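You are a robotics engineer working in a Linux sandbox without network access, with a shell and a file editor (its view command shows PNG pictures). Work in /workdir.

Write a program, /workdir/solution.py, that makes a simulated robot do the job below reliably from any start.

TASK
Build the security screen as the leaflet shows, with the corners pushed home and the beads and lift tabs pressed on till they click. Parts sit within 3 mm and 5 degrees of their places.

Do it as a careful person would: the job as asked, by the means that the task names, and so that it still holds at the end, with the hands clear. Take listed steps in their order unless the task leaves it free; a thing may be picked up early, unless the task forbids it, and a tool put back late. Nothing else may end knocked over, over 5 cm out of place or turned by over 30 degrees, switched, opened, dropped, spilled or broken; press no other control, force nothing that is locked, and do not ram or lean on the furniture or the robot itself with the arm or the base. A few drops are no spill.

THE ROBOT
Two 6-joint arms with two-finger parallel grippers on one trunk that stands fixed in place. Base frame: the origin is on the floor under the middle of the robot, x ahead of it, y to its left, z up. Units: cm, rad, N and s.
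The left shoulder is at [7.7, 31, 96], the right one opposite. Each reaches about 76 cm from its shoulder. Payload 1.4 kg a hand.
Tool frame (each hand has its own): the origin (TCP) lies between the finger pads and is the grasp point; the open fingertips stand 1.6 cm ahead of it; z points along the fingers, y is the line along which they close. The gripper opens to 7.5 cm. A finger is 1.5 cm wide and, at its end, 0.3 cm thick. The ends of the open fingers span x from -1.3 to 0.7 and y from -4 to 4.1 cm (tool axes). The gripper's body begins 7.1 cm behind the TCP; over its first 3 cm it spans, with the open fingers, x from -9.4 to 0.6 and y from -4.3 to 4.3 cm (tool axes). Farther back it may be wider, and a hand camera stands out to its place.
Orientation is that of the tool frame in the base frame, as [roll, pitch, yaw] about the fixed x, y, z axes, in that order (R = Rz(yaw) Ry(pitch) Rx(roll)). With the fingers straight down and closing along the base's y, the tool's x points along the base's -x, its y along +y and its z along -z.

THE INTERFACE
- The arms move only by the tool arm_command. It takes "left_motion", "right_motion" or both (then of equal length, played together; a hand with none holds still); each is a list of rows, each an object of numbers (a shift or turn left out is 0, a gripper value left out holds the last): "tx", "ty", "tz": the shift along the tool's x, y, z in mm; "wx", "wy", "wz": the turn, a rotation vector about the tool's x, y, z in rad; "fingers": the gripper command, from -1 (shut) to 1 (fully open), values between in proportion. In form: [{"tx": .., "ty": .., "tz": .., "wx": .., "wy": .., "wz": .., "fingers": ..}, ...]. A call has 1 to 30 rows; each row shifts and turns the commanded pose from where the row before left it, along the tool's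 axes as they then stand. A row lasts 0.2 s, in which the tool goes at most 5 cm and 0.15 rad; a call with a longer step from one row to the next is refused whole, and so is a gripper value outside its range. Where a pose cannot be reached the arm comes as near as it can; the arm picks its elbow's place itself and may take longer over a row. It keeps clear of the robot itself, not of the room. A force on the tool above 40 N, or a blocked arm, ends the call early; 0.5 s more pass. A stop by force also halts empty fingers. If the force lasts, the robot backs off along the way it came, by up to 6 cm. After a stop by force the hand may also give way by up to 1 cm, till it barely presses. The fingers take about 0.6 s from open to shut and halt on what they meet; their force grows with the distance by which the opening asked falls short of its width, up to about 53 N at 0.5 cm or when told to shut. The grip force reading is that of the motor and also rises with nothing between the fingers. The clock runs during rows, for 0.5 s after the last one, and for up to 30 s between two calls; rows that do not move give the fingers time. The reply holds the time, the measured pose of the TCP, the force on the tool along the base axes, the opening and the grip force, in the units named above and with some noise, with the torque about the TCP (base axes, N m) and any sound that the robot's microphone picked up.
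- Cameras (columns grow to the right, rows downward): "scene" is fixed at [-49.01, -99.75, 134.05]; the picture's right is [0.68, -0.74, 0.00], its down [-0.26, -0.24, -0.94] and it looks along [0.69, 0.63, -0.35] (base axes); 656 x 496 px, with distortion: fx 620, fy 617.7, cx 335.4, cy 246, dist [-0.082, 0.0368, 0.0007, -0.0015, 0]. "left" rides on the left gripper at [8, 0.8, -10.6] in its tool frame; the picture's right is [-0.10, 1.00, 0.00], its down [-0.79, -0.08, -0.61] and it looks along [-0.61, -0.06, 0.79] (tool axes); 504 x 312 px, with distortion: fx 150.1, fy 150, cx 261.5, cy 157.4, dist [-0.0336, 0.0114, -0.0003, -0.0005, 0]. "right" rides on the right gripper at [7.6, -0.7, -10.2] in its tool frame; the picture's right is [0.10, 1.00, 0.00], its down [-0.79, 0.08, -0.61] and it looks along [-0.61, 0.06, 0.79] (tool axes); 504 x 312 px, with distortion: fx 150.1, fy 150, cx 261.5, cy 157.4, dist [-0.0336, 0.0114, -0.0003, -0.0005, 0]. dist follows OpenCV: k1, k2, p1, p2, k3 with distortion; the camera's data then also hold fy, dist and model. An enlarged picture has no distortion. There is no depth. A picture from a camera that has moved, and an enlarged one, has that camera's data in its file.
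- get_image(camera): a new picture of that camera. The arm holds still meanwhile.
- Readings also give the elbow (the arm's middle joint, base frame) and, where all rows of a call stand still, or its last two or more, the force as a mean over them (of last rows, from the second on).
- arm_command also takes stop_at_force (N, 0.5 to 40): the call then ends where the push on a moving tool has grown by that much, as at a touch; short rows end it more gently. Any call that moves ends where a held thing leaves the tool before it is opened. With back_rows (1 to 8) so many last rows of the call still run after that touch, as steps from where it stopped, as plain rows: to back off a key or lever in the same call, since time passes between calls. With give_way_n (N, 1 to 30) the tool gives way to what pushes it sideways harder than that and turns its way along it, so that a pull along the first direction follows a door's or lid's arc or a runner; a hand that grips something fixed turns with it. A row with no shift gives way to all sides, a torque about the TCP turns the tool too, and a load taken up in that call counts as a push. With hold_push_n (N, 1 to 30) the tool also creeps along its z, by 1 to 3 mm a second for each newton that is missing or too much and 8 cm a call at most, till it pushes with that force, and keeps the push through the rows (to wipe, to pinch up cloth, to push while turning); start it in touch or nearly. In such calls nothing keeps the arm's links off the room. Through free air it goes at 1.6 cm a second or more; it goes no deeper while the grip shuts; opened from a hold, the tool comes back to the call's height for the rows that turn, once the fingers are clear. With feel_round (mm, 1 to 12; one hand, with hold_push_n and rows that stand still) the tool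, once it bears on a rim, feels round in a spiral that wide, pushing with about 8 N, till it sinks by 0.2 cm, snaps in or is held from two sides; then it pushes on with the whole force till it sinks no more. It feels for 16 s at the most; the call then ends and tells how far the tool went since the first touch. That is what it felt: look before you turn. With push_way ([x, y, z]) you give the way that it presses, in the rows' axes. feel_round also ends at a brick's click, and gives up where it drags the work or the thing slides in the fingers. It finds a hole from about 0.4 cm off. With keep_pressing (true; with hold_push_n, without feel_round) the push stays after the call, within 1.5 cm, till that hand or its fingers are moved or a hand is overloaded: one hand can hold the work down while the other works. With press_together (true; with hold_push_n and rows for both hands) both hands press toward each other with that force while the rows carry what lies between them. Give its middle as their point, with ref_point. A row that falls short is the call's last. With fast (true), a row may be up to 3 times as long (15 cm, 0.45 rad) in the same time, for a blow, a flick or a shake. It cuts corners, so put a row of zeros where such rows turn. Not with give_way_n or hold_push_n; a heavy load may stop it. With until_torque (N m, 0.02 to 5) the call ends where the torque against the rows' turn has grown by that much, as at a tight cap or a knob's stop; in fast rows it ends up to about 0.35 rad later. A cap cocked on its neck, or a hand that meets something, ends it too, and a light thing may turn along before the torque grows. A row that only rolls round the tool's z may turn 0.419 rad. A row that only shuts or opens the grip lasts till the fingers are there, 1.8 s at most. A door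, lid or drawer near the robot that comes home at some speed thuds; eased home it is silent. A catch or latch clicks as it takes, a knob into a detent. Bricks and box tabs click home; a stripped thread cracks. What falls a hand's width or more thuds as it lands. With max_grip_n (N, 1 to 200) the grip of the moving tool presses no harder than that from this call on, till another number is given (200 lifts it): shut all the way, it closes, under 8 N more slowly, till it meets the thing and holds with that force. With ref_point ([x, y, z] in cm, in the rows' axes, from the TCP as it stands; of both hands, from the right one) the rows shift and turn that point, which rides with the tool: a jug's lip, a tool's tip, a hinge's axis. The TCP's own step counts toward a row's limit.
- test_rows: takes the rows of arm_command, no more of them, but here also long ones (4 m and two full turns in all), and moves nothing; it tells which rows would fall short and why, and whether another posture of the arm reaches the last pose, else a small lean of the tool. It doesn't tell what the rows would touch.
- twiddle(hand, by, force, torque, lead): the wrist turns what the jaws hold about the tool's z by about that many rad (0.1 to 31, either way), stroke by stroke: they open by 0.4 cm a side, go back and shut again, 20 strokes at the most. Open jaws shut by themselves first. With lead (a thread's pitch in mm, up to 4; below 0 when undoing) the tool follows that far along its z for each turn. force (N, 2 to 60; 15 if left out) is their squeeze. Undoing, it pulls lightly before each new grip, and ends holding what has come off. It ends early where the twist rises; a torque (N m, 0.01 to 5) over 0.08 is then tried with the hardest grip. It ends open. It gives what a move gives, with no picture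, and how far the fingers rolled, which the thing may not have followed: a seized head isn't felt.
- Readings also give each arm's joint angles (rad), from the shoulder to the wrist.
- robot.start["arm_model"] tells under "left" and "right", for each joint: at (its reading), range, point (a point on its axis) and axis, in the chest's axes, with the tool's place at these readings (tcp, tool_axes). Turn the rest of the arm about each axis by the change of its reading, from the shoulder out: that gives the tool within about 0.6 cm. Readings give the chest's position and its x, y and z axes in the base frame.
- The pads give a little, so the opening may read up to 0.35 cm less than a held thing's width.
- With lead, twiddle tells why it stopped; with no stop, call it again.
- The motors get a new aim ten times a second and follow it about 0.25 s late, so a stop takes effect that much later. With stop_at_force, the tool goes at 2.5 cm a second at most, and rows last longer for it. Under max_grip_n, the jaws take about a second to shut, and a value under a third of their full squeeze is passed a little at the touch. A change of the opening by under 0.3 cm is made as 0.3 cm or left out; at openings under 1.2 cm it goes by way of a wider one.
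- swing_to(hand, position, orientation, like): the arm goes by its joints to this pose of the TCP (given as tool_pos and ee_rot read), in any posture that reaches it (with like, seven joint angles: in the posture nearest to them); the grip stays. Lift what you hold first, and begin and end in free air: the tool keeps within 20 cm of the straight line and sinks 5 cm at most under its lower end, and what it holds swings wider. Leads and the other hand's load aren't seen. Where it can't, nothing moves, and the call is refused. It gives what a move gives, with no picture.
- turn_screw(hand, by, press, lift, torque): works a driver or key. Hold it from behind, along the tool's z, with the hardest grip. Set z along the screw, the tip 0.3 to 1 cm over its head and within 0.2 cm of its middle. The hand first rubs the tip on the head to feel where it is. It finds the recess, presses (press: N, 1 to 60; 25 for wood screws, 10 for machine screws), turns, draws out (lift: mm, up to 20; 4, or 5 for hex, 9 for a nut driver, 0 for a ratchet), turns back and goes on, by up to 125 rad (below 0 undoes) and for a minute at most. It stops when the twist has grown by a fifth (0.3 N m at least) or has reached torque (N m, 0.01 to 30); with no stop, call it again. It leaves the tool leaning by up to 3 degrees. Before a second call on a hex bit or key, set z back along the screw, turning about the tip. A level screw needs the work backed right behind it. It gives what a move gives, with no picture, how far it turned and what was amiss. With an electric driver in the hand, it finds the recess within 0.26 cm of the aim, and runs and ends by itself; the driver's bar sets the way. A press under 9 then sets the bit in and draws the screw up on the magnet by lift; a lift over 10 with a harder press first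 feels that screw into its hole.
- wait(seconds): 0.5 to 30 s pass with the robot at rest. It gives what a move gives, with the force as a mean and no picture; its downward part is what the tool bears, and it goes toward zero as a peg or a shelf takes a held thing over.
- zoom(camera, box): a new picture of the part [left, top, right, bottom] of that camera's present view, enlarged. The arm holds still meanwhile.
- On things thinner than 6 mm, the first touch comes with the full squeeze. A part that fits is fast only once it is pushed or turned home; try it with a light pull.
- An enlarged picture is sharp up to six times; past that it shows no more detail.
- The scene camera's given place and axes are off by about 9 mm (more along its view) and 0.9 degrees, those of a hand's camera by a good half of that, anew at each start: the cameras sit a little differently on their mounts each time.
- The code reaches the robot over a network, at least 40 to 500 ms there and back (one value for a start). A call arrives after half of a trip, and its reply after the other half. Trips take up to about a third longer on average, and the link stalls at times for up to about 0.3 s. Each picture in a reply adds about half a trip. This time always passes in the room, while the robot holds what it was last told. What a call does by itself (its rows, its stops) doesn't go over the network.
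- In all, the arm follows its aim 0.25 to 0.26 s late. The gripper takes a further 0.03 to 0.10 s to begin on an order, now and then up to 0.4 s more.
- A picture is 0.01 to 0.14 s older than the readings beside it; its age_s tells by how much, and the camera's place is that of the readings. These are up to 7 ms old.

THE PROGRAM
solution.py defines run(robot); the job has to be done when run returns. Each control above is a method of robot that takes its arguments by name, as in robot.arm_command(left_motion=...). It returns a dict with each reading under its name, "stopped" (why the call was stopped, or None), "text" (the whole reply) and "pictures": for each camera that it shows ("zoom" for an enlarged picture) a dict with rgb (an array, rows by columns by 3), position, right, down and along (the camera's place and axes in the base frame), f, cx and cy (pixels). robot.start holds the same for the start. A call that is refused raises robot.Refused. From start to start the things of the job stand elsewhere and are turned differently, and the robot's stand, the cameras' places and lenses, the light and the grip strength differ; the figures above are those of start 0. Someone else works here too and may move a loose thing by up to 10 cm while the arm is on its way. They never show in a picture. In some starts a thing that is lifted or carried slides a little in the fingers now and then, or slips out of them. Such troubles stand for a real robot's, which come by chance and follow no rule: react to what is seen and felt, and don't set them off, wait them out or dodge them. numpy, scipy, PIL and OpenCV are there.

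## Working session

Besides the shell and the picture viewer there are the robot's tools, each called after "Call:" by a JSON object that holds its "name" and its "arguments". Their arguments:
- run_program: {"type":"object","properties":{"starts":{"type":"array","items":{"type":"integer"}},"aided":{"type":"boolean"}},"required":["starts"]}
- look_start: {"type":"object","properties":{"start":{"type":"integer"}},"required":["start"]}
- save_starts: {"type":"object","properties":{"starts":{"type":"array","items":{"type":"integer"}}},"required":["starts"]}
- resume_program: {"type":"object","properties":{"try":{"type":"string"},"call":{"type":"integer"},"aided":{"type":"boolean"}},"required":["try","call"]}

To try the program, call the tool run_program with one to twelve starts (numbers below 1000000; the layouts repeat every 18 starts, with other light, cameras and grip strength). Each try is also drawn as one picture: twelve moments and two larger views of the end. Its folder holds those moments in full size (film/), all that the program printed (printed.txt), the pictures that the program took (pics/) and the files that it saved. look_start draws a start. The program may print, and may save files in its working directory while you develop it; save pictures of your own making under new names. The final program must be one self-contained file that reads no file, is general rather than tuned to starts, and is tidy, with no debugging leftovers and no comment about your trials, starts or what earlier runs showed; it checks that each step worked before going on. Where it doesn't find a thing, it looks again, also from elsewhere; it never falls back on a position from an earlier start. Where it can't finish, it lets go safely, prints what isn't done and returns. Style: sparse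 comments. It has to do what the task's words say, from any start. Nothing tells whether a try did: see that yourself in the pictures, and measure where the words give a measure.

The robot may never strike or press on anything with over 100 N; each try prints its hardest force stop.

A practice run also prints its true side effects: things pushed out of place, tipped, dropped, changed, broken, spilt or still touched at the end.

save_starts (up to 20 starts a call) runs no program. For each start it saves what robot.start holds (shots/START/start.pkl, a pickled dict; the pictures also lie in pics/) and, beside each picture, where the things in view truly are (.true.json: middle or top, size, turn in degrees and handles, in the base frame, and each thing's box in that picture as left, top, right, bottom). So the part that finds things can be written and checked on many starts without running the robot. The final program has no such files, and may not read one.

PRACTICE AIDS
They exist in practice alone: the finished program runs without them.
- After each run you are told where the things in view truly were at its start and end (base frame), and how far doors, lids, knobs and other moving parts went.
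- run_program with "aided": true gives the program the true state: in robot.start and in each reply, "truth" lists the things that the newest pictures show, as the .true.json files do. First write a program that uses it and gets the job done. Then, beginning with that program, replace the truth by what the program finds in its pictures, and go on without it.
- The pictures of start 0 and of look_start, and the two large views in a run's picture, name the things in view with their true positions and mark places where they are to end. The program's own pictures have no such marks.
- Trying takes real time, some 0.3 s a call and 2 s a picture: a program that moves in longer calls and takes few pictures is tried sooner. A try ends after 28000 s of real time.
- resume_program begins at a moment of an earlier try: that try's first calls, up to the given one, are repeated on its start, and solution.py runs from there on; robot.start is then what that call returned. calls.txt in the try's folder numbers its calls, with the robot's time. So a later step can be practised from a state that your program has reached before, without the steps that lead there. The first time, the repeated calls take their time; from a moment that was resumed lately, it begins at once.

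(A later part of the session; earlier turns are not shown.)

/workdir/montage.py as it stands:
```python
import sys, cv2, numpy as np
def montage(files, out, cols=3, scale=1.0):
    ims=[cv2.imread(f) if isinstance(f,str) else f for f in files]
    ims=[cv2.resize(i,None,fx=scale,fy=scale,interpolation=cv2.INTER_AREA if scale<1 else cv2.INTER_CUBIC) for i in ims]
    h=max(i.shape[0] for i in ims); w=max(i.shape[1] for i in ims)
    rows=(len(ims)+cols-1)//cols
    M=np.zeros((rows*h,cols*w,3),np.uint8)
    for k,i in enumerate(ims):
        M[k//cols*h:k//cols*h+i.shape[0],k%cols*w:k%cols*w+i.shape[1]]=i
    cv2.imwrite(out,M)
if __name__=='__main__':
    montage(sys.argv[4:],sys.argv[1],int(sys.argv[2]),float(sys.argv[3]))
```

View /workdir/v/a.png

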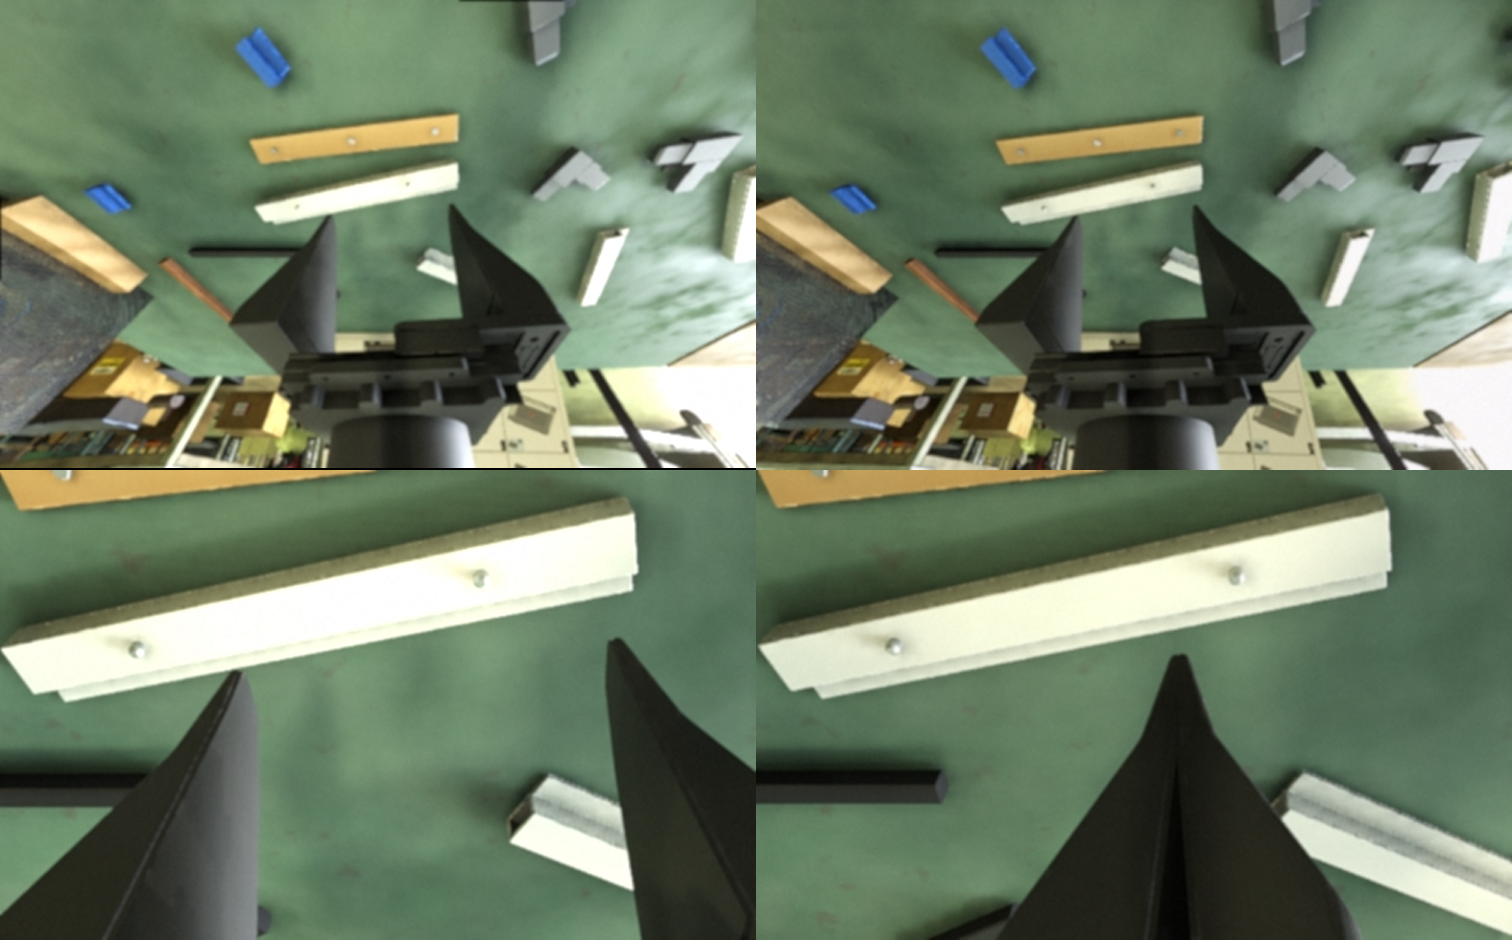

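```bash
cd /workdir; cat > /tmp/k.py <<'EOF'
import pickle, numpy as np
from scipy.spatial.transform import Rotation as Ro
np.set_printoptions(precision=3,suppress=True,linewidth=150)
for s in (0,5):
  d=pickle.load(open(f'shots/{s}/start.pkl','rb'))
  for h in ('left','right')[:2 if s==0 else 1]:
    m=d['arm_model'][h]
    R=np.eye(3);t=np.zeros(3)
    print(s,h)
    for i in (0,1,3,4,5,6):
        a=np.array(m['axis'][i]);p=np.array(m['point'][i])
        print(i,R@a,R@p+t)
        r=Ro.from_rotvec(a/np.linalg.norm(a)*-m['at'][i]).as_matrix()
        t=t+R@(p-r@p);R=R@r
    print(R@m['tcp']+t, (R@np.array(m['tool_axes']).T).T.ravel())
for s in range(18):
  d=pickle.load(open(f'shots/{s}/start.pkl','rb'))
  o=[]
  for h in ('left','right'):
    p=d['pictures'][h]; R=Ro.from_euler('xyz',d[h+'_ee_rot']).as_matrix()
    o+=[np.round(R.T@(p['position']-d[h+'_tool_pos']),1),np.round(R.T@p['along'],2)]
  p=d['pictures']['left']; q=d['pictures']['scene']
  print(s,d['chest position'],np.round(d['left_tool_pos']),np.round(d['right_tool_pos']),*o,p['f'],p['rgb'].shape[:2],np.round(q['position']),q['f'])
EOF
python3 /tmp/k.py; pip list 2>/dev/null | head -30; which gcc cc
```

```text
0 left
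0 [ 0.  0. -1.] [ 6.   30.   -4.09]
1 [0. 1. 0.] [ 7.998 29.993 -0.   ]
3 [ 0.  1. -0.] [ 8.003 29.998 26.406]
4 [ 0.  1. -0.] [ 2.015 29.999 50.903]
5 [-1.  0. -0.] [-1.931 29.999 58.295]
6 [ 0.  1. -0.] [ 2.017 26.461 58.294]
[ 6.414 13.362 58.303] [ 1. -0. -0. -0.  0.  1. -0. -1.  0.]
0 right
0 [0. 0. 1.] [  6.   -30.    -4.09]
1 [-0.  1.  0.] [  7.999 -30.     -0.   ]
3 [-0.  1.  0.] [  8.    -29.993  26.402]
4 [-0.  1.  0.] [  1.997 -29.996  50.901]
5 [1. 0. 0.] [ -1.957 -30.001  58.307]
6 [-0.  1. -0.] [  2.    -26.477  58.303]
[  6.406 -13.374  58.304] [ 1.  0. -0. -0. -0. -1. -0.  1. -0.]
5 left
0 [ 0.  0. -1.] [ 6.   30.   -4.09]
1 [-0.  1.  0.] [ 7.998 30.     0.   ]
3 [-0.  1. -0.] [ 8.003 29.998 26.402]
4 [-0.  1.  0.] [ 2.002 29.998 50.899]
5 [-1. -0. -0.] [-1.943 29.998 58.297]
6 [-0.  1. -0.] [ 2.006 26.465 58.299]
[ 6.401 13.363 58.3  ] [ 1.  0. -0.  0.  0.  1.  0. -1.  0.]
0 [0.01, -0.0, 96.0] [27. 45. 95.] [ 31. -54.  96.] [  8.    0.9 -10.5] [-0.61 -0.06  0.79] [  7.7  -0.7 -10.2] [-0.61  0.06  0.79] 150.1 (312, 504) [ -49. -100.  134.] 620.0
1 [0.01, 0.0, 95.99] [34. 19. 96.] [ 27. -45.  95.] [  7.9   0.7 -10.6] [-0.61 -0.06  0.79] [  7.9  -0.8 -10.6] [-0.61  0.06  0.79] 150.1 (312, 504) [  5.  91. 119.] 620.0
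2 [0.02, -0.0, 96.0] [ 35.  25. 100.] [ 29. -43.  98.] [  8.1   0.7 -10.6] [-0.61 -0.06  0.79] [  8.   -0.9 -10.6] [-0.61  0.06  0.79] 150.1 (312, 504) [-22. 143. 158.] 620.0
3 [-0.0, -0.0, 96.0] [32. 23. 98.] [27. -4. 96.] [  7.9   0.9 -10.6] [-0.61 -0.06  0.79] [  7.9  -0.7 -10.6] [-0.61  0.06  0.79] 150.1 (312, 504) [ -1.  93. 113.] 582.1
4 [-0.0, -0.0, 96.0] [36. 17. 96.] [ 31. -12.  98.] [  7.9   0.7 -10.6] [-0.61 -0.06  0.79] [  7.8  -0.8 -10.6] [-0.61  0.06  0.79] 150.1 (312, 504) [ 36. -87. 131.] 466.0
5 [0.01, 0.0, 95.99] [33. 33. 96.] [27.  2. 95.] [  7.8   0.8 -10.6] [-0.61 -0.06  0.79] [  7.9  -0.8 -10.6] [-0.61  0.06  0.79] 150.1 (312, 504) [ -4.  97. 109.] 615.8
6 [-0.01, 0.0, 96.01] [29. 42. 99.] [ 34. -27.  96.] [  7.9   0.7 -10.5] [-0.61 -0.06  0.79] [  7.9  -0.8 -10.6] [-0.61  0.06  0.79] 150.1 (312, 504) [ -12. -124.  128.] 620.0
7 [0.0, 0.0, 95.98] [31. 25. 96.] [ 29. -43.  96.] [  7.9   0.7 -10.6] [-0.61 -0.06  0.79] [  7.9  -0.8 -10.6] [-0.61  0.06  0.79] 150.1 (312, 504) [ 23.  -0. 190.] 488.2
8 [-0.02, -0.0, 96.0] [32.  8. 96.] [ 30. -26. 102.] [  8.    0.8 -10.6] [-0.61 -0.06  0.79] [  8.   -0.8 -10.6] [-0.61  0.06  0.79] 150.1 (312, 504) [ 19.  88. 115.] 577.8
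9 [0.01, 0.01, 95.99] [30. 26. 99.] [ 31. -38.  95.] [  7.9   0.9 -10.6] [-0.61 -0.06  0.79] [  7.9  -0.7 -10.6] [-0.61  0.06  0.79] 150.1 (312, 504) [-38. 158. 147.] 620.0
10 [0.01, 0.01, 96.01] [ 27.  46. 101.] [ 32. -11.  96.] [  8.    0.7 -10.6] [-0.61 -0.06  0.79] [  8.   -0.8 -10.6] [-0.61  0.06  0.79] 150.1 (312, 504) [-42. 144. 126.] 620.0
11 [-0.01, 0.01, 96.01] [37. 24. 96.] [ 28. -44. 102.] [  7.9   0.9 -10.6] [-0.61 -0.06  0.79] [  7.9  -0.7 -10.6] [-0.61  0.06  0.79] 150.1 (312, 504) [  7.  91. 120.] 620.0
12 [0.0, -0.02, 96.0] [34. 20. 96.] [ 28. -43.  95.] [  7.9   0.6 -10.6] [-0.61 -0.06  0.79] [  7.9  -0.9 -10.6] [-0.61  0.06  0.79] 150.1 (312, 504) [-21. 120. 134.] 620.0
13 [-0.0, -0.02, 96.01] [32. 53. 96.] [ 31. -13.  96.] [  8.    0.9 -10.6] [-0.61 -0.06  0.79] [  8.   -0.7 -10.6] [-0.61  0.06  0.79] 150.1 (312, 504) [ -7.  86. 130.] 518.3
14 [-0.01, -0.0, 96.0] [35. 18. 96.] [ 26. -10. 101.] [  8.    0.7 -10.6] [-0.61 -0.06  0.79] [  8.   -0.8 -10.6] [-0.61  0.06  0.79] 150.1 (312, 504) [ -3. 113. 125.] 620.0
15 [0.0, -0.02, 95.99] [34. 20. 96.] [ 32. -11.  96.] [  7.8   0.9 -10.5] [-0.61 -0.06  0.79] [  7.9  -0.7 -10.6] [-0.61  0.06  0.79] 150.1 (312, 504) [ -8. -83. 118.] 479.9
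16 [-0.01, 0.02, 96.02] [ 30.  16. 102.] [ 27. -46.  96.] [  7.9   0.9 -10.6] [-0.61 -0.06  0.79] [  7.9  -0.7 -10.6] [-0.61  0.06  0.79] 150.1 (312, 504) [  6. 123. 138.] 620.0
17 [-0.0, -0.0, 95.99] [26. 46. 96.] [ 35. -18.  96.] [  8.1   0.8 -10.6] [-0.61 -0.06  0.79] [  8.   -0.7 -10.6] [-0.61  0.06  0.79] 150.1 (312, 504) [ -0. -83. 124.] 481.1which: no gcc in (/usr/local/sbin:/usr/local/bin:/usr/sbin:/usr/bin:/sbin:/bin)
which: no cc in (/usr/local/sbin:/usr/local/bin:/usr/sbin:/usr/bin:/sbin:/bin)
```

```bash
cd /workdir; mkdir -p src; cat > src/a_math.py <<'EOF'
import itertools

import cv2
import numpy as np
from scipy import ndimage
from scipy.spatial import ConvexHull
from scipy.spatial.transform import Rotation

PI = np.pi
DEG = PI / 180
UP = np.array([0.0, 0.0, 1.0])


# ---------------------------------------------------------------- poses

def rot(vector):
    return cv2.Rodrigues(np.asarray(vector, float))[0]


def rotvec(matrix):
    return Rotation.from_matrix(matrix[:3, :3]).as_rotvec()


def pose(position=(0, 0, 0), rotation=None):
    T = np.eye(4)
    T[:3, 3] = position
    if rotation is not None:
        T[:3, :3] = rotation
    return T


def flat(x, y, yaw, z=0.0):
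    return pose((x, y, z), rot((0, 0, yaw)))


def inv(T):
    return pose(-T[:3, :3].T @ T[:3, 3], T[:3, :3].T)


def apply(T, points):
    return np.asarray(points, float) @ T[:3, :3].T + T[:3, 3]


def yaw_of(T):
    return np.arctan2(T[1, 0], T[0, 0])


def wrap(angle):
    return (angle + PI) % (2 * PI) - PI


def norm(vector):
    return np.linalg.norm(vector, axis=-1)


def unit(vector):
    vector = np.asarray(vector, float)
    return vector / (norm(vector)[..., None] + 1e-12)


def shifted(T, shift):
    return pose(T[:3, 3] + shift, T[:3, :3])


def nudged(T, step):
    """T shifted by step[:3] and turned about its own origin by step[3:], in base axes."""
    return pose(T[:3, 3] + step[:3], rot(step[3:]) @ T[:3, :3])


def between(A, B):
    """The step for which nudged(A, step) is B."""
    return np.r_[B[:3, 3] - A[:3, 3], rotvec(B[:3, :3] @ A[:3, :3].T)]

EOF
cat > /tmp/geo.py <<'EOF'
exec(open('/workdir/src/a_math.py').read())
import json, sys
from scipy.optimize import least_squares
sys.path.insert(0,'/workdir')
np.set_printoptions(precision=2,suppress=True,linewidth=150)
def cam(n):
    j=json.load(open(f'/workdir/runs/003_start1/pics/{n:03d}_zoom.json'))
    return j
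for n,box in ((7,(40,330,200,440)),(9,(30,250,390,470)),(9,(300,40,580,240)),(8,(300,370,460,480))):
    im=cv2.imread(f'/workdir/runs/003_start1/pics/{n:03d}_zoom.png')
    s=900/(box[2]-box[0])
    c=cv2.resize(im[box[1]:box[3],box[0]:box[2]],None,fx=s,fy=s,interpolation=cv2.INTER_CUBIC)
    cv2.imwrite(f'/tmp/c{n}_{box[0]}.png',np.clip(c*1.0*(1.5 if n!=7 else 1),0,255).astype(np.uint8)); print(n,box,s,c.shape)
EOF
python3 /tmp/geo.py; python3 montage.py v/a.png 2 1 /tmp/c7_40.png /tmp/c9_30.png /tmp/c9_300.png /tmp/c8_300.png
```

```text
7 (40, 330, 200, 440) 5.625 (619, 900, 3)
9 (30, 250, 390, 470) 2.5 (550, 900, 3)
9 (300, 40, 580, 240) 3.2142857142857144 (643, 900, 3)
8 (300, 370, 460, 480) 5.625 (619, 900, 3)
```

View /workdir/v/a.png

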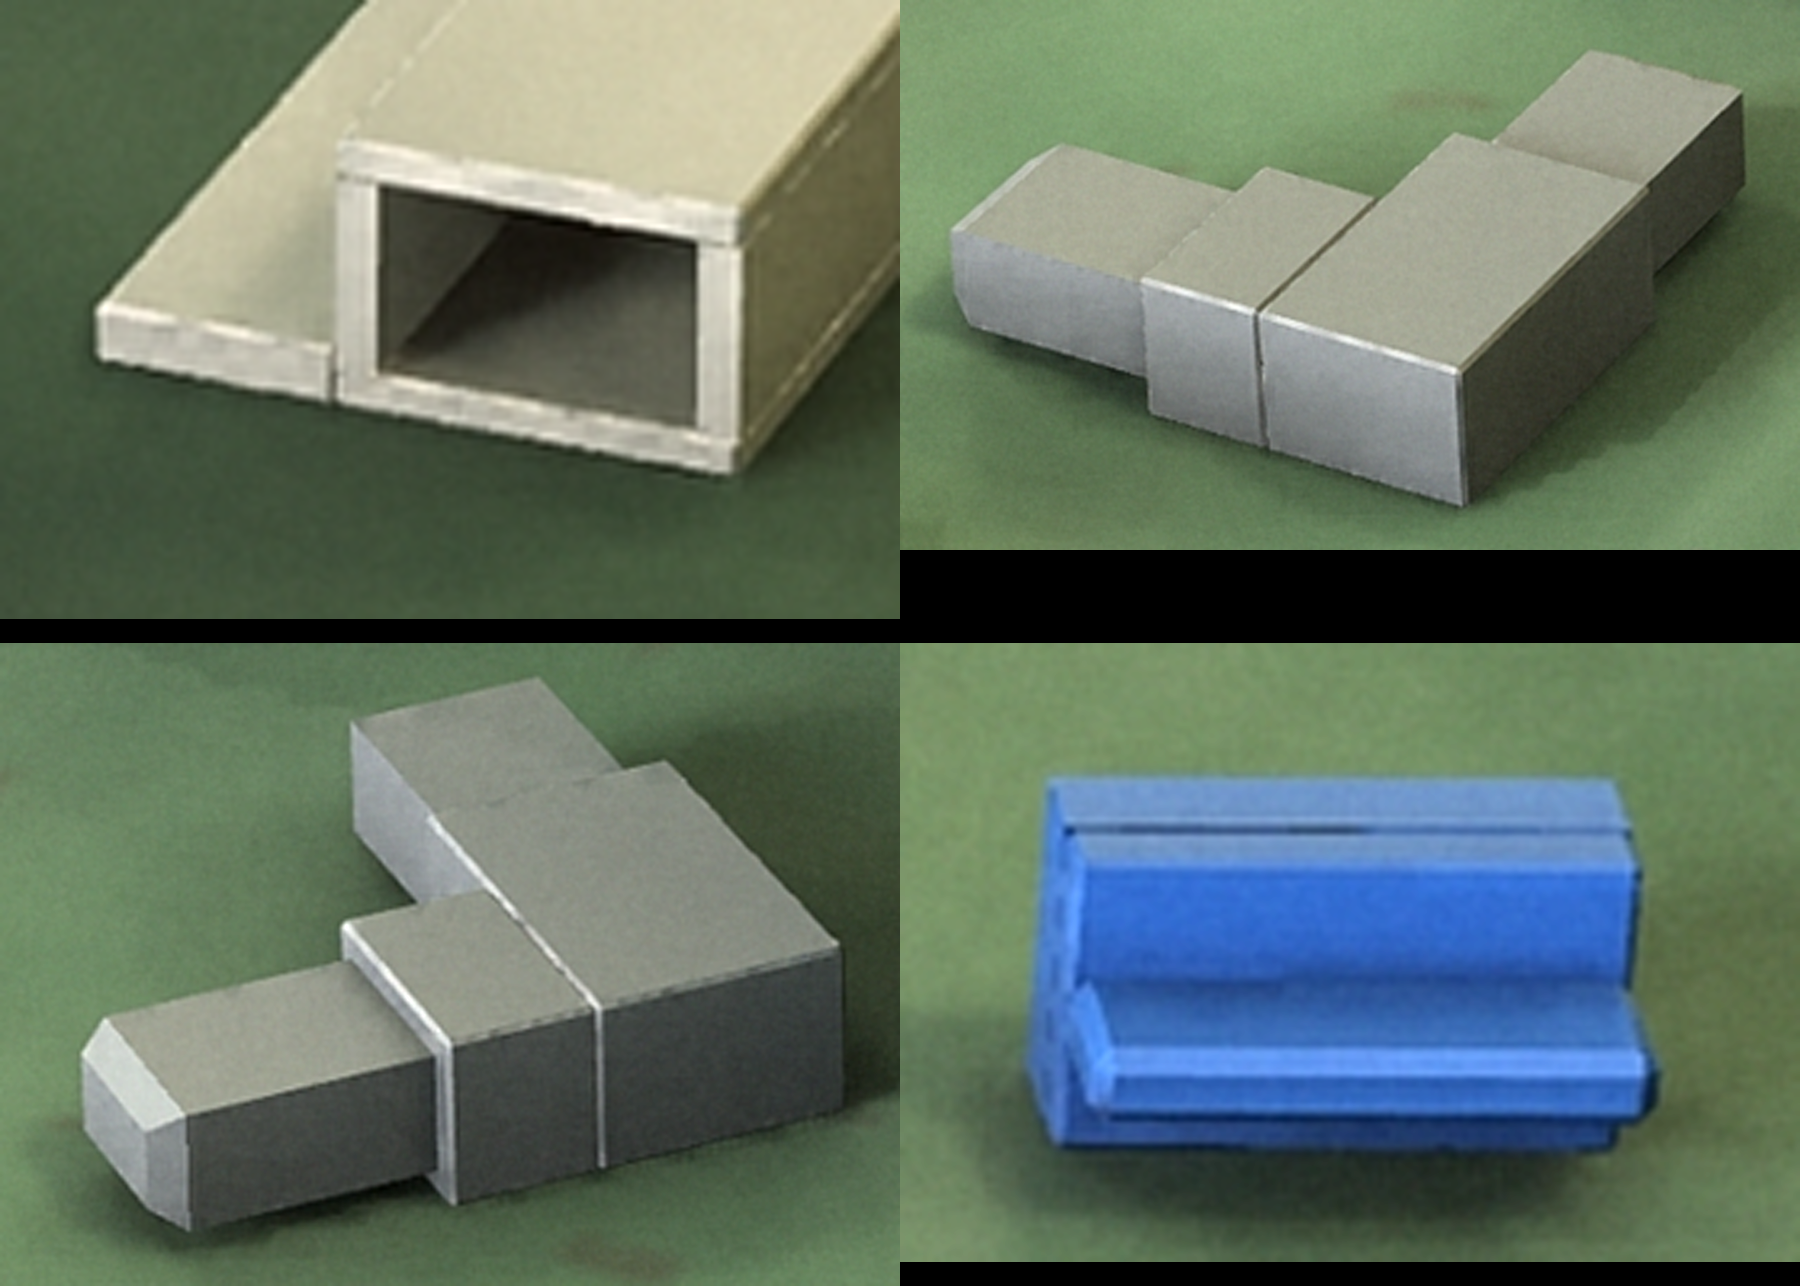

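```bash
cd /workdir; cat > src/b_kin.py <<'EOF'

# ---------------------------------------------------------------- kinematics

class Chain:
    """Closed-form kinematics. Joints: base yaw, three pitches, wrist swing, tool roll."""

    def __init__(self, model, chest):
        R, t, points, axes = np.eye(3), np.zeros(3), [], []
        used = [i for i, axis in enumerate(model["axis"]) if norm(np.array(axis)) > 0.5]
        for i in used:
            axis, point = unit(model["axis"][i]), np.array(model["point"][i])
            points.append(R @ point + t + chest)
            axes.append(R @ axis)
            back = rot(-model["at"][i] * axis)
            t, R = t + R @ (point - back @ point), R @ back
        tool_axes = R @ np.array(model["tool_axes"]).T
        self.base = np.r_[points[0][:2], points[1][2]]
        self.shoulder = points[1][0] - points[0][0]
        self.upper = points[2][2] - points[1][2]
        fore = points[3] - points[2]
        self.fore, self.crook = np.hypot(fore[0], fore[2]), np.arctan2(fore[0], fore[2])
        self.neck = points[4][2] - points[3][2]
        self.wrist = tool_axes.T @ (points[3] + self.neck * UP - (R @ model["tcp"] + t + chest))
        self.sign = np.sign([axes[0][2], axes[1][1], axes[2][1], axes[3][1], axes[4][0], axes[5] @ tool_axes[:, 2]])
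        self.zero = np.array([0, 0, 0, 0, np.arctan2(-tool_axes[1, 2], tool_axes[2, 2]), 0])
        self.used = used
        ends = np.array(model["range"])[used] * self.sign[:, None] + self.zero[:, None]
        self.low, self.high = ends.min(1), ends.max(1)
        self.low[2] = 0.1 - self.crook

    def from_reading(self, angles):
        return np.array(angles)[self.used] * self.sign + self.zero

    def frames(self, q):
        """Points on the six joint axes, the axes, and the tool's pose."""
        out, side = np.array([np.cos(q[0]), np.sin(q[0]), 0]), np.array([-np.sin(q[0]), np.cos(q[0]), 0])
        points = [self.base, self.base + self.shoulder * out]
        pitch = q[1] + q[2] + q[3]
        for length, angle in ((self.upper, q[1]), (self.fore, q[1] + q[2] + self.crook), (self.neck, pitch)):
            points.append(points[-1] + length * (np.sin(angle) * out + np.cos(angle) * UP))
        neck = rot(q[0] * UP) @ rot((0, pitch, 0))
        R = neck @ rot((q[4], 0, 0)) @ rot(q[5] * UP)
        axes = np.array([UP, side, side, side, neck[:, 0], R[:, 2]])
        return np.array(points + points[-1:]), axes, pose(points[-1] - R @ self.wrist, R)

    def forward(self, q):
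        return self.frames(q)[2]

    def jacobian(self, q):
        points, axes, T = self.frames(q)
        return np.vstack([np.cross(axes, T[:3, 3] - points).T, axes.T])

    def inverse(self, T):
        """Joint angles for one pose or a stack of poses, and the angle left to the nearest limit."""
        R = T[..., :3, :3]
        w = T[..., :3, 3] + R @ self.wrist - self.base
        yaw = np.arctan2(w[..., 1], w[..., 0])
        c, s = np.cos(yaw)[..., None], np.sin(yaw)[..., None]
        out, side, up = c * R[..., 0, :] + s * R[..., 1, :], c * R[..., 1, :] - s * R[..., 0, :], R[..., 2, :]
        swing = -np.arcsin(np.clip(side[..., 2], -1, 1))
        pitch = np.arctan2(out[..., 2], up[..., 2]) % (2 * PI)
        roll = np.arctan2(side[..., 0], side[..., 1])
        r = np.hypot(w[..., 0], w[..., 1]) - self.shoulder - self.neck * np.sin(pitch)
        z = w[..., 2] - self.neck * np.cos(pitch)
        cosine = (r * r + z * z - self.upper ** 2 - self.fore ** 2) / (2 * self.upper * self.fore)
        bend = np.arccos(np.clip(cosine, -1, 1))
        lift = np.arctan2(r, z) - np.arctan2(self.fore * np.sin(bend), self.upper + self.fore * np.cos(bend))
        elbow = bend - self.crook
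        q = np.stack([yaw, lift, elbow, pitch - lift - elbow, swing, roll], -1)
        room = np.minimum(q - self.low, self.high - q).min(-1)
        return q, room - np.maximum(cosine - 1, 0)

EOF
cat > /tmp/exp.py <<'EOF'
import pickle
def down(p,yaw=0,tilt=0,roll=0):
    return pose(p,rot((0,0,yaw))@np.diag([-1.,1,-1])@rot((0,-tilt,0))@rot((roll,0,0)))
class A:
    def __init__(s,robot,side):
        s.robot,s.side=robot,side
        s.chain=Chain(robot.start['arm_model'][side],np.array(robot.start['chest position']))
        s.read(robot.start); s.cmd=s.T.copy()
    def read(s,r):
        s.r=r
        s.T=pose(r[s.side+'_tool_pos'],Rotation.from_euler('xyz',r[s.side+'_ee_rot']).as_matrix())
        s.q=s.chain.from_reading(r[s.side+'_joint angles'])
    def send(s,poses,fingers=None,**k):
        for i in range(0,len(poses),30):
            rows=[]
            for T in poses[i:i+30]:
                D=inv(s.cmd)@T; s.cmd=T
                rows.append(dict(zip(('tx','ty','tz','wx','wy','wz'),map(float,np.r_[D[:3,3]*10,rotvec(D)]))))
                if fingers is not None: rows[-1]['fingers']=fingers
            r=s.robot.arm_command(**{s.side+'_motion':rows},**k); s.read(r)
            if r['stopped'] or 'out of reach' in r['text']:
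                print(r['stopped'],[l for l in r['text'].split('\n') if not l.startswith(('left_','right_'))]); s.cmd=s.T.copy(); break
        return r
    def go(s,T):
        q0,_=s.chain.inverse(s.cmd); q1,m=s.chain.inverse(T)
        assert m>0,m
        n=int(max(np.abs(q1-q0).max()/0.07,norm(between(s.cmd,T)[3:])/0.11,norm(between(s.cmd,T)[:3])/3))+1
        return s.send([s.chain.forward(q0+(q1-q0)*k/n) for k in range(1,n+1)]+[T])
EOF
cat > /tmp/run1.py <<'EOF'
def run(robot):
    np.set_printoptions(precision=3,suppress=True,linewidth=150)
    rng=np.random.default_rng(0)
    L,R=A(robot,'left'),A(robot,'right')
    data=[]
    L.go(down((25,45,98),0.6,0.3)); R.go(down((22,-40,99),-0.3,0.3))
    for a,sg in ((L,1),(R,-1)):
        home=a.cmd.copy()
        a.go(down((28,sg*8,97),0,0.2))
        for f in (1,0,-0.5,-1):
            a.send([a.cmd]*3,fingers=f)
            data.append(dict(side=a.side,kind='finger',r=a.r,pics=[robot.zoom(camera=a.side,box=b)['pictures']['zoom'] for b in ([200,115,324,192],[100,112,424,312])]))
        a.send([a.cmd]*3,fingers=1)
        n=0
        while n<32:
            T=down((rng.uniform(28,58),sg*rng.uniform(-5,35 if sg>0 else 8),rng.uniform(83,92)),rng.uniform(-2.4,2.4),rng.uniform(-0.5,0.7),rng.uniform(-.3,.3))
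            q,m=a.chain.inverse(T)
            if m<0.1: continue
            q0,_=a.chain.inverse(a.cmd)
            path=np.array([a.chain.forward(q0+(q-q0)*t)[:3,3] for t in np.linspace(0,1,10)])
            if path[:,2].min()<81 or path[:,0].max()>59 or path[:,1].min()<-12: continue
            n+=1
            a.go(T)
            e=between(a.cmd,a.T)
            if n<6: print(a.side,e,between(a.T,a.chain.forward(a.q)))
            data.append(dict(side=a.side,kind='pose',r=a.r,cmd=a.cmd,pics=[robot.zoom(camera=a.side,box=b)['pictures']['zoom'] for b in ([0,0,504,312],[0,20,280,193],[224,20,504,193])]))
        a.go(down((28,sg*8,97),0,0.2)); a.go(home)
    pickle.dump(dict(start=robot.start,data=data),open('data.pkl','wb'))
EOF
cat src/a_math.py src/b_kin.py /tmp/exp.py /tmp/run1.py > solution.py; cp /tmp/exp.py exp_base.py
```

```text
(no output)
```

Call:
{"name": "run_program", "arguments": {"starts": [1,4,0]}}

```text
start 1: the program ran to its end; ended at 429 s after 305 calls; force stops 0; side effects: none; picture: runs/005_start1/film.png
truly, at the start (base frame, cm): studded bottom rail middle [46.0, 5.9, 74.9], turned -83.0 degrees; plain top rail middle [62.2, 21.9, 74.7], turned 55.0 degrees; security mesh panel middle [49.6, -32.4, 82.9], turned 1.0 degrees; short screen rail middle [61.1, 37.7, 74.7], turned 12.0 degrees; short screen rail middle [52.9, 49.5, 74.7], turned 33.0 degrees; screen corner stake middle [46.8, 28.0, 74.7], turned -35.0 degrees; screen corner stake middle [33.0, 23.2, 74.7], turned 20.0 degrees; screen corner stake middle [46.0, 37.5, 74.7], turned -87.0 degrees; screen corner stake middle [37.8, 40.1, 74.7], turned -89.0 degrees; short clamping bead middle [52.9, -9.7, 74.6], turned 85.0 degrees; short clamping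 bead middle [66.5, -8.1, 74.6], turned 116.0 degrees; long clamping bead middle [63.9, -22.9, 74.6], turned -177.0 degrees; long clamping bead middle [44.7, -46.8, 74.6], turned 11.0 degrees; lift tab middle [33.7, 2.1, 74.8], turned -152.0 degrees; lift tab middle [43.2, -21.2, 74.8], turned -179.0 degrees; slotted mesh stand middle [49.6, -32.7, 75.6], turned -89.0 degrees
truly, at the end (base frame, cm): studded bottom rail middle [46.0, 5.9, 74.9], turned -83.0 degrees; plain top rail middle [62.2, 21.9, 74.7], turned 55.0 degrees; security mesh panel middle [49.6, -32.4, 82.9], turned 1.0 degrees; short screen rail middle [61.1, 37.7, 74.7], turned 12.0 degrees; short screen rail middle [52.9, 49.5, 74.7], turned 33.0 degrees; screen corner stake middle [46.8, 28.0, 74.7], turned -35.0 degrees; screen corner stake middle [33.0, 23.2, 74.7], turned 20.0 degrees; screen corner stake middle [46.0, 37.5, 74.7], turned -87.0 degrees; screen corner stake middle [37.8, 40.1, 74.7], turned -89.0 degrees; short clamping bead middle [52.9, -9.7, 74.6], turned 85.0 degrees; short clamping bead middle [66.5, -8.1, 74.6], turned 116.0 degrees; long clamping bead middle [63.9, -22.9, 74.6], turned -177.0 degrees; long clamping bead middle [44.7, -46.8, 74.6], turned 11.0 degrees; lift tab middle [33.7, 2.1, 74.8], turned -152.0 degrees; lift tab middle [43.2, -21.2, 74.8], turned -179.0 degrees; slotted mesh stand middle [49.6, -32.7, 75.6], turned -89.0 degrees
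left [ 0.009  0.023  0.295  0.004 -0.005  0.004] [ 0.004 -0.    -0.024  0.001  0.    -0.001]
left [-0.073 -0.047  0.194 -0.007  0.001 -0.008] [ 0.001 -0.006 -0.02   0.002 -0.     0.001]
left [-0.045 -0.05  -0.166  0.004  0.01  -0.001] [ 0.015 -0.024 -0.026 -0.     0.    -0.001]
left [0.07  0.104 0.006 0.005 0.003 0.001] [ 0.034 -0.004  0.05   0.001 -0.002 -0.   ]
left [ 0.036  0.069  0.167 -0.005 -0.004 -0.001] [-0.013  0.016 -0.006  0.001 -0.001 -0.001]
right [-0.042  0.128  0.088  0.005 -0.002  0.003] [-0.025  0.077  0.05   0.001 -0.     0.002]
right [ 0.117 -0.126 -0.346 -0.012 -0.002 -0.009] [ 0.033 -0.045 -0.044 -0.002 -0.001  0.   ]
right [ 0.037 -0.017 -0.206 -0.011 -0.002  0.   ] [ 0.032 -0.068 -0.096 -0.002  0.002 -0.001]
right [ 0.064  0.025  0.161  0.002 -0.008  0.005] [ 0.002 -0.009 -0.016 -0.001 -0.    -0.   ]
right [ 0.057 -0.098 -0.171  0.001  0.005  0.002] [ 0.004 -0.005 -0.046 -0.     0.     0.   ]

start 4: the program ran to its end; ended at 426 s after 305 calls; force stops 0; side effects: none; picture: runs/005_start4/film.png
truly, at the start (base frame, cm): studded bottom rail middle [57.4, 5.3, 74.9], turned -80.0 degrees; plain top rail middle [42.3, 12.0, 74.7], turned 95.0 degrees; security mesh panel middle [45.6, -35.8, 82.9], turned -9.0 degrees; short screen rail middle [32.7, 13.4, 74.7], turned -120.0 degrees; short screen rail middle [65.2, 26.5, 74.7], turned -15.0 degrees; screen corner stake middle [28.3, 29.3, 74.7], turned -77.0 degrees; screen corner stake middle [63.7, 38.2, 74.7], turned -67.0 degrees; screen corner stake middle [40.3, 40.8, 74.7], turned -11.0 degrees; screen corner stake middle [48.5, 53.7, 74.7], turned 74.0 degrees; short clamping bead middle [57.0, -17.7, 74.6], turned -4.0 degrees; short clamping bead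 middle [33.7, -13.2, 74.6], turned 27.0 degrees; long clamping bead middle [42.9, -27.2, 74.6], turned -5.0 degrees; long clamping bead middle [26.6, -36.9, 74.6], turned 89.0 degrees; lift tab middle [30.5, -35.6, 74.8], turned 92.0 degrees; lift tab middle [45.1, -5.9, 74.8], turned -119.0 degrees; slotted mesh stand middle [45.6, -36.0, 75.6], turned -99.0 degrees
truly, at the end (base frame, cm): studded bottom rail middle [57.4, 5.3, 74.9], turned -80.0 degrees; plain top rail middle [42.3, 12.0, 74.7], turned 95.0 degrees; security mesh panel middle [45.6, -35.8, 82.9], turned -9.0 degrees; short screen rail middle [32.7, 13.4, 74.7], turned -120.0 degrees; short screen rail middle [65.2, 26.5, 74.7], turned -15.0 degrees; screen corner stake middle [28.3, 29.3, 74.7], turned -77.0 degrees; screen corner stake middle [63.7, 38.2, 74.7], turned -67.0 degrees; screen corner stake middle [40.3, 40.8, 74.7], turned -11.0 degrees; screen corner stake middle [48.5, 53.7, 74.7], turned 74.0 degrees; short clamping bead middle [57.0, -17.7, 74.6], turned -4.0 degrees; short clamping bead middle [33.7, -13.2, 74.6], turned 27.0 degrees; long clamping bead middle [42.9, -27.2, 74.6], turned -5.0 degrees; long clamping bead middle [26.6, -36.9, 74.6], turned 89.0 degrees; lift tab middle [30.5, -35.6, 74.8], turned 92.0 degrees; lift tab middle [45.1, -5.9, 74.8], turned -119.0 degrees; slotted mesh stand middle [45.6, -36.0, 75.6], turned -99.0 degrees
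left [ 0.009  0.043  0.225 -0.001 -0.006  0.001] [ 0.01  -0.004  0.024  0.001  0.     0.001]
left [-0.013 -0.167  0.204 -0.007  0.001 -0.005] [ 0.022  0.041 -0.059 -0.     0.     0.001]
left [-0.045  0.01  -0.126  0.003  0.004  0.002] [ 0.01  -0.006  0.004  0.    -0.001 -0.001]
left [-0.1   -0.046 -0.084  0.007  0.005  0.007] [-0.011 -0.012 -0.002  0.     0.    -0.   ]
left [ 0.006 -0.011  0.177 -0.008 -0.002 -0.001] [-0.02   0.044 -0.013  0.002  0.001  0.002]
right [-0.002  0.258  0.318  0.009 -0.003 -0.001] [ 0.     0.035 -0.054  0.001  0.     0.001]
right [ 0.207 -0.146 -0.266 -0.009  0.002 -0.007] [-0.013 -0.054 -0.01  -0.001  0.001  0.   ]
right [ 0.037  0.023 -0.106 -0.011 -0.002  0.005] [-0.006 -0.025 -0.052  0.001  0.001  0.001]
right [ 0.164  0.085  0.171  0.002 -0.012  0.006] [-0.025  0.02   0.011 -0.001 -0.     0.001]
right [ 0.037  0.022 -0.091  0.002  0.01   0.003] [-0.028 -0.031 -0.042 -0.001  0.001  0.001]

start 0: the program ran to its end; ended at 391 s after 305 calls; force stops 0; side effects: none; picture: runs/005_start0/film.png
truly, at the start (base frame, cm): studded bottom rail middle [43.1, -3.0, 74.9], turned -90.0 degrees; plain top rail middle [53.7, 8.9, 74.7], turned 91.0 degrees; security mesh panel middle [59.6, -38.8, 82.9], turned -17.0 degrees; short screen rail middle [69.7, 14.1, 74.7], turned -81.0 degrees; short screen rail middle [55.4, 44.1, 74.7], turned -68.0 degrees; screen corner stake middle [44.3, 14.5, 74.7], turned 142.0 degrees; screen corner stake middle [31.9, 27.1, 74.7], turned 50.0 degrees; screen corner stake middle [43.5, 41.0, 74.7], turned 157.0 degrees; screen corner stake middle [42.1, 24.3, 74.7], turned -104.0 degrees; short clamping bead middle [62.4, -2.4, 74.6], turned 60.0 degrees; short clamping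 bead middle [46.5, -20.5, 74.6], turned -13.0 degrees; long clamping bead middle [38.7, -36.0, 74.6], turned -86.0 degrees; long clamping bead middle [56.6, -50.5, 74.6], turned 21.0 degrees; lift tab middle [50.0, -14.1, 74.8], turned 25.0 degrees; lift tab middle [56.1, -29.1, 74.8], turned 51.0 degrees; slotted mesh stand middle [59.6, -39.0, 75.6], turned -107.0 degrees
truly, at the end (base frame, cm): studded bottom rail middle [43.1, -3.0, 74.9], turned -90.0 degrees; plain top rail middle [53.7, 8.9, 74.7], turned 91.0 degrees; security mesh panel middle [59.6, -38.8, 82.9], turned -17.0 degrees; short screen rail middle [69.7, 14.1, 74.7], turned -81.0 degrees; short screen rail middle [55.4, 44.1, 74.7], turned -68.0 degrees; screen corner stake middle [44.3, 14.5, 74.7], turned 142.0 degrees; screen corner stake middle [31.9, 27.1, 74.7], turned 50.0 degrees; screen corner stake middle [43.5, 41.0, 74.7], turned 157.0 degrees; screen corner stake middle [42.1, 24.3, 74.7], turned -104.0 degrees; short clamping bead middle [62.4, -2.4, 74.6], turned 60.0 degrees; short clamping bead middle [46.5, -20.5, 74.6], turned -13.0 degrees; long clamping bead middle [38.7, -36.0, 74.6], turned -86.0 degrees; long clamping bead middle [56.6, -50.5, 74.6], turned 21.0 degrees; lift tab middle [50.0, -14.1, 74.8], turned 25.0 degrees; lift tab middle [56.1, -29.1, 74.8], turned 51.0 degrees; slotted mesh stand middle [59.6, -39.0, 75.6], turned -107.0 degrees
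left [-0.061  0.053  0.135  0.004 -0.002  0.003] [-0.032 -0.004 -0.029 -0.     0.001 -0.002]
left [ 0.017 -0.247  0.304 -0.009 -0.007 -0.005] [ 0.043  0.047  0.027 -0.001 -0.001  0.002]
left [-0.045  0.01  -0.096  0.008  0.007  0.002] [ 0.026  0.005  0.009  0.     0.    -0.001]
left [-0.11   0.154 -0.054  0.001  0.003  0.002] [ 0.018 -0.024  0.031  0.001 -0.002  0.   ]
left [-0.014 -0.051  0.307 -0.01  -0.01  -0.   ] [-0.007 -0.018  0.047 -0.002 -0.001 -0.001]
right [-0.252  0.138  0.218 -0.001  0.004 -0.   ] [-0.019  0.026  0.037  0.001 -0.     0.002]
right [ 0.017 -0.056 -0.226 -0.007 -0.003 -0.004] [0.035 0.01  0.033 0.001 0.001 0.   ]
right [-0.013  0.043 -0.066 -0.007 -0.004  0.003] [ 0.003 -0.005 -0.043  0.     0.001  0.001]
right [-0.006  0.005  0.141 -0.    -0.005  0.004] [ 0.01  -0.009  0.021 -0.001  0.    -0.001]
right [ 0.047  0.002 -0.081 -0.     0.006  0.001] [-0.055  0.022 -0.028  0.001  0.001  0.001]
```

```bash
cd /workdir
python3 - <<'EOF'
import pickle,sys
sys.path.insert(0,'/workdir')
from montage import montage
ims=[]
for s in (0,4,1):
    d=pickle.load(open(f'runs/005_start{s}/data.pkl','rb'))['data']
    ims+=[d[i]['pics'][j]['rgb'][...,::-1] for i,j in ((5,0),(8,0),(45,0),(50,1))]
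    if s!=1: ims+=[d[i]['pics'][j]['rgb'][...,::-1] for i,j in ((0,0),(0,1),(37,0),(39,0))]
montage(ims,'v/a.png',4,1)
EOF
```

```text
(no output)
```

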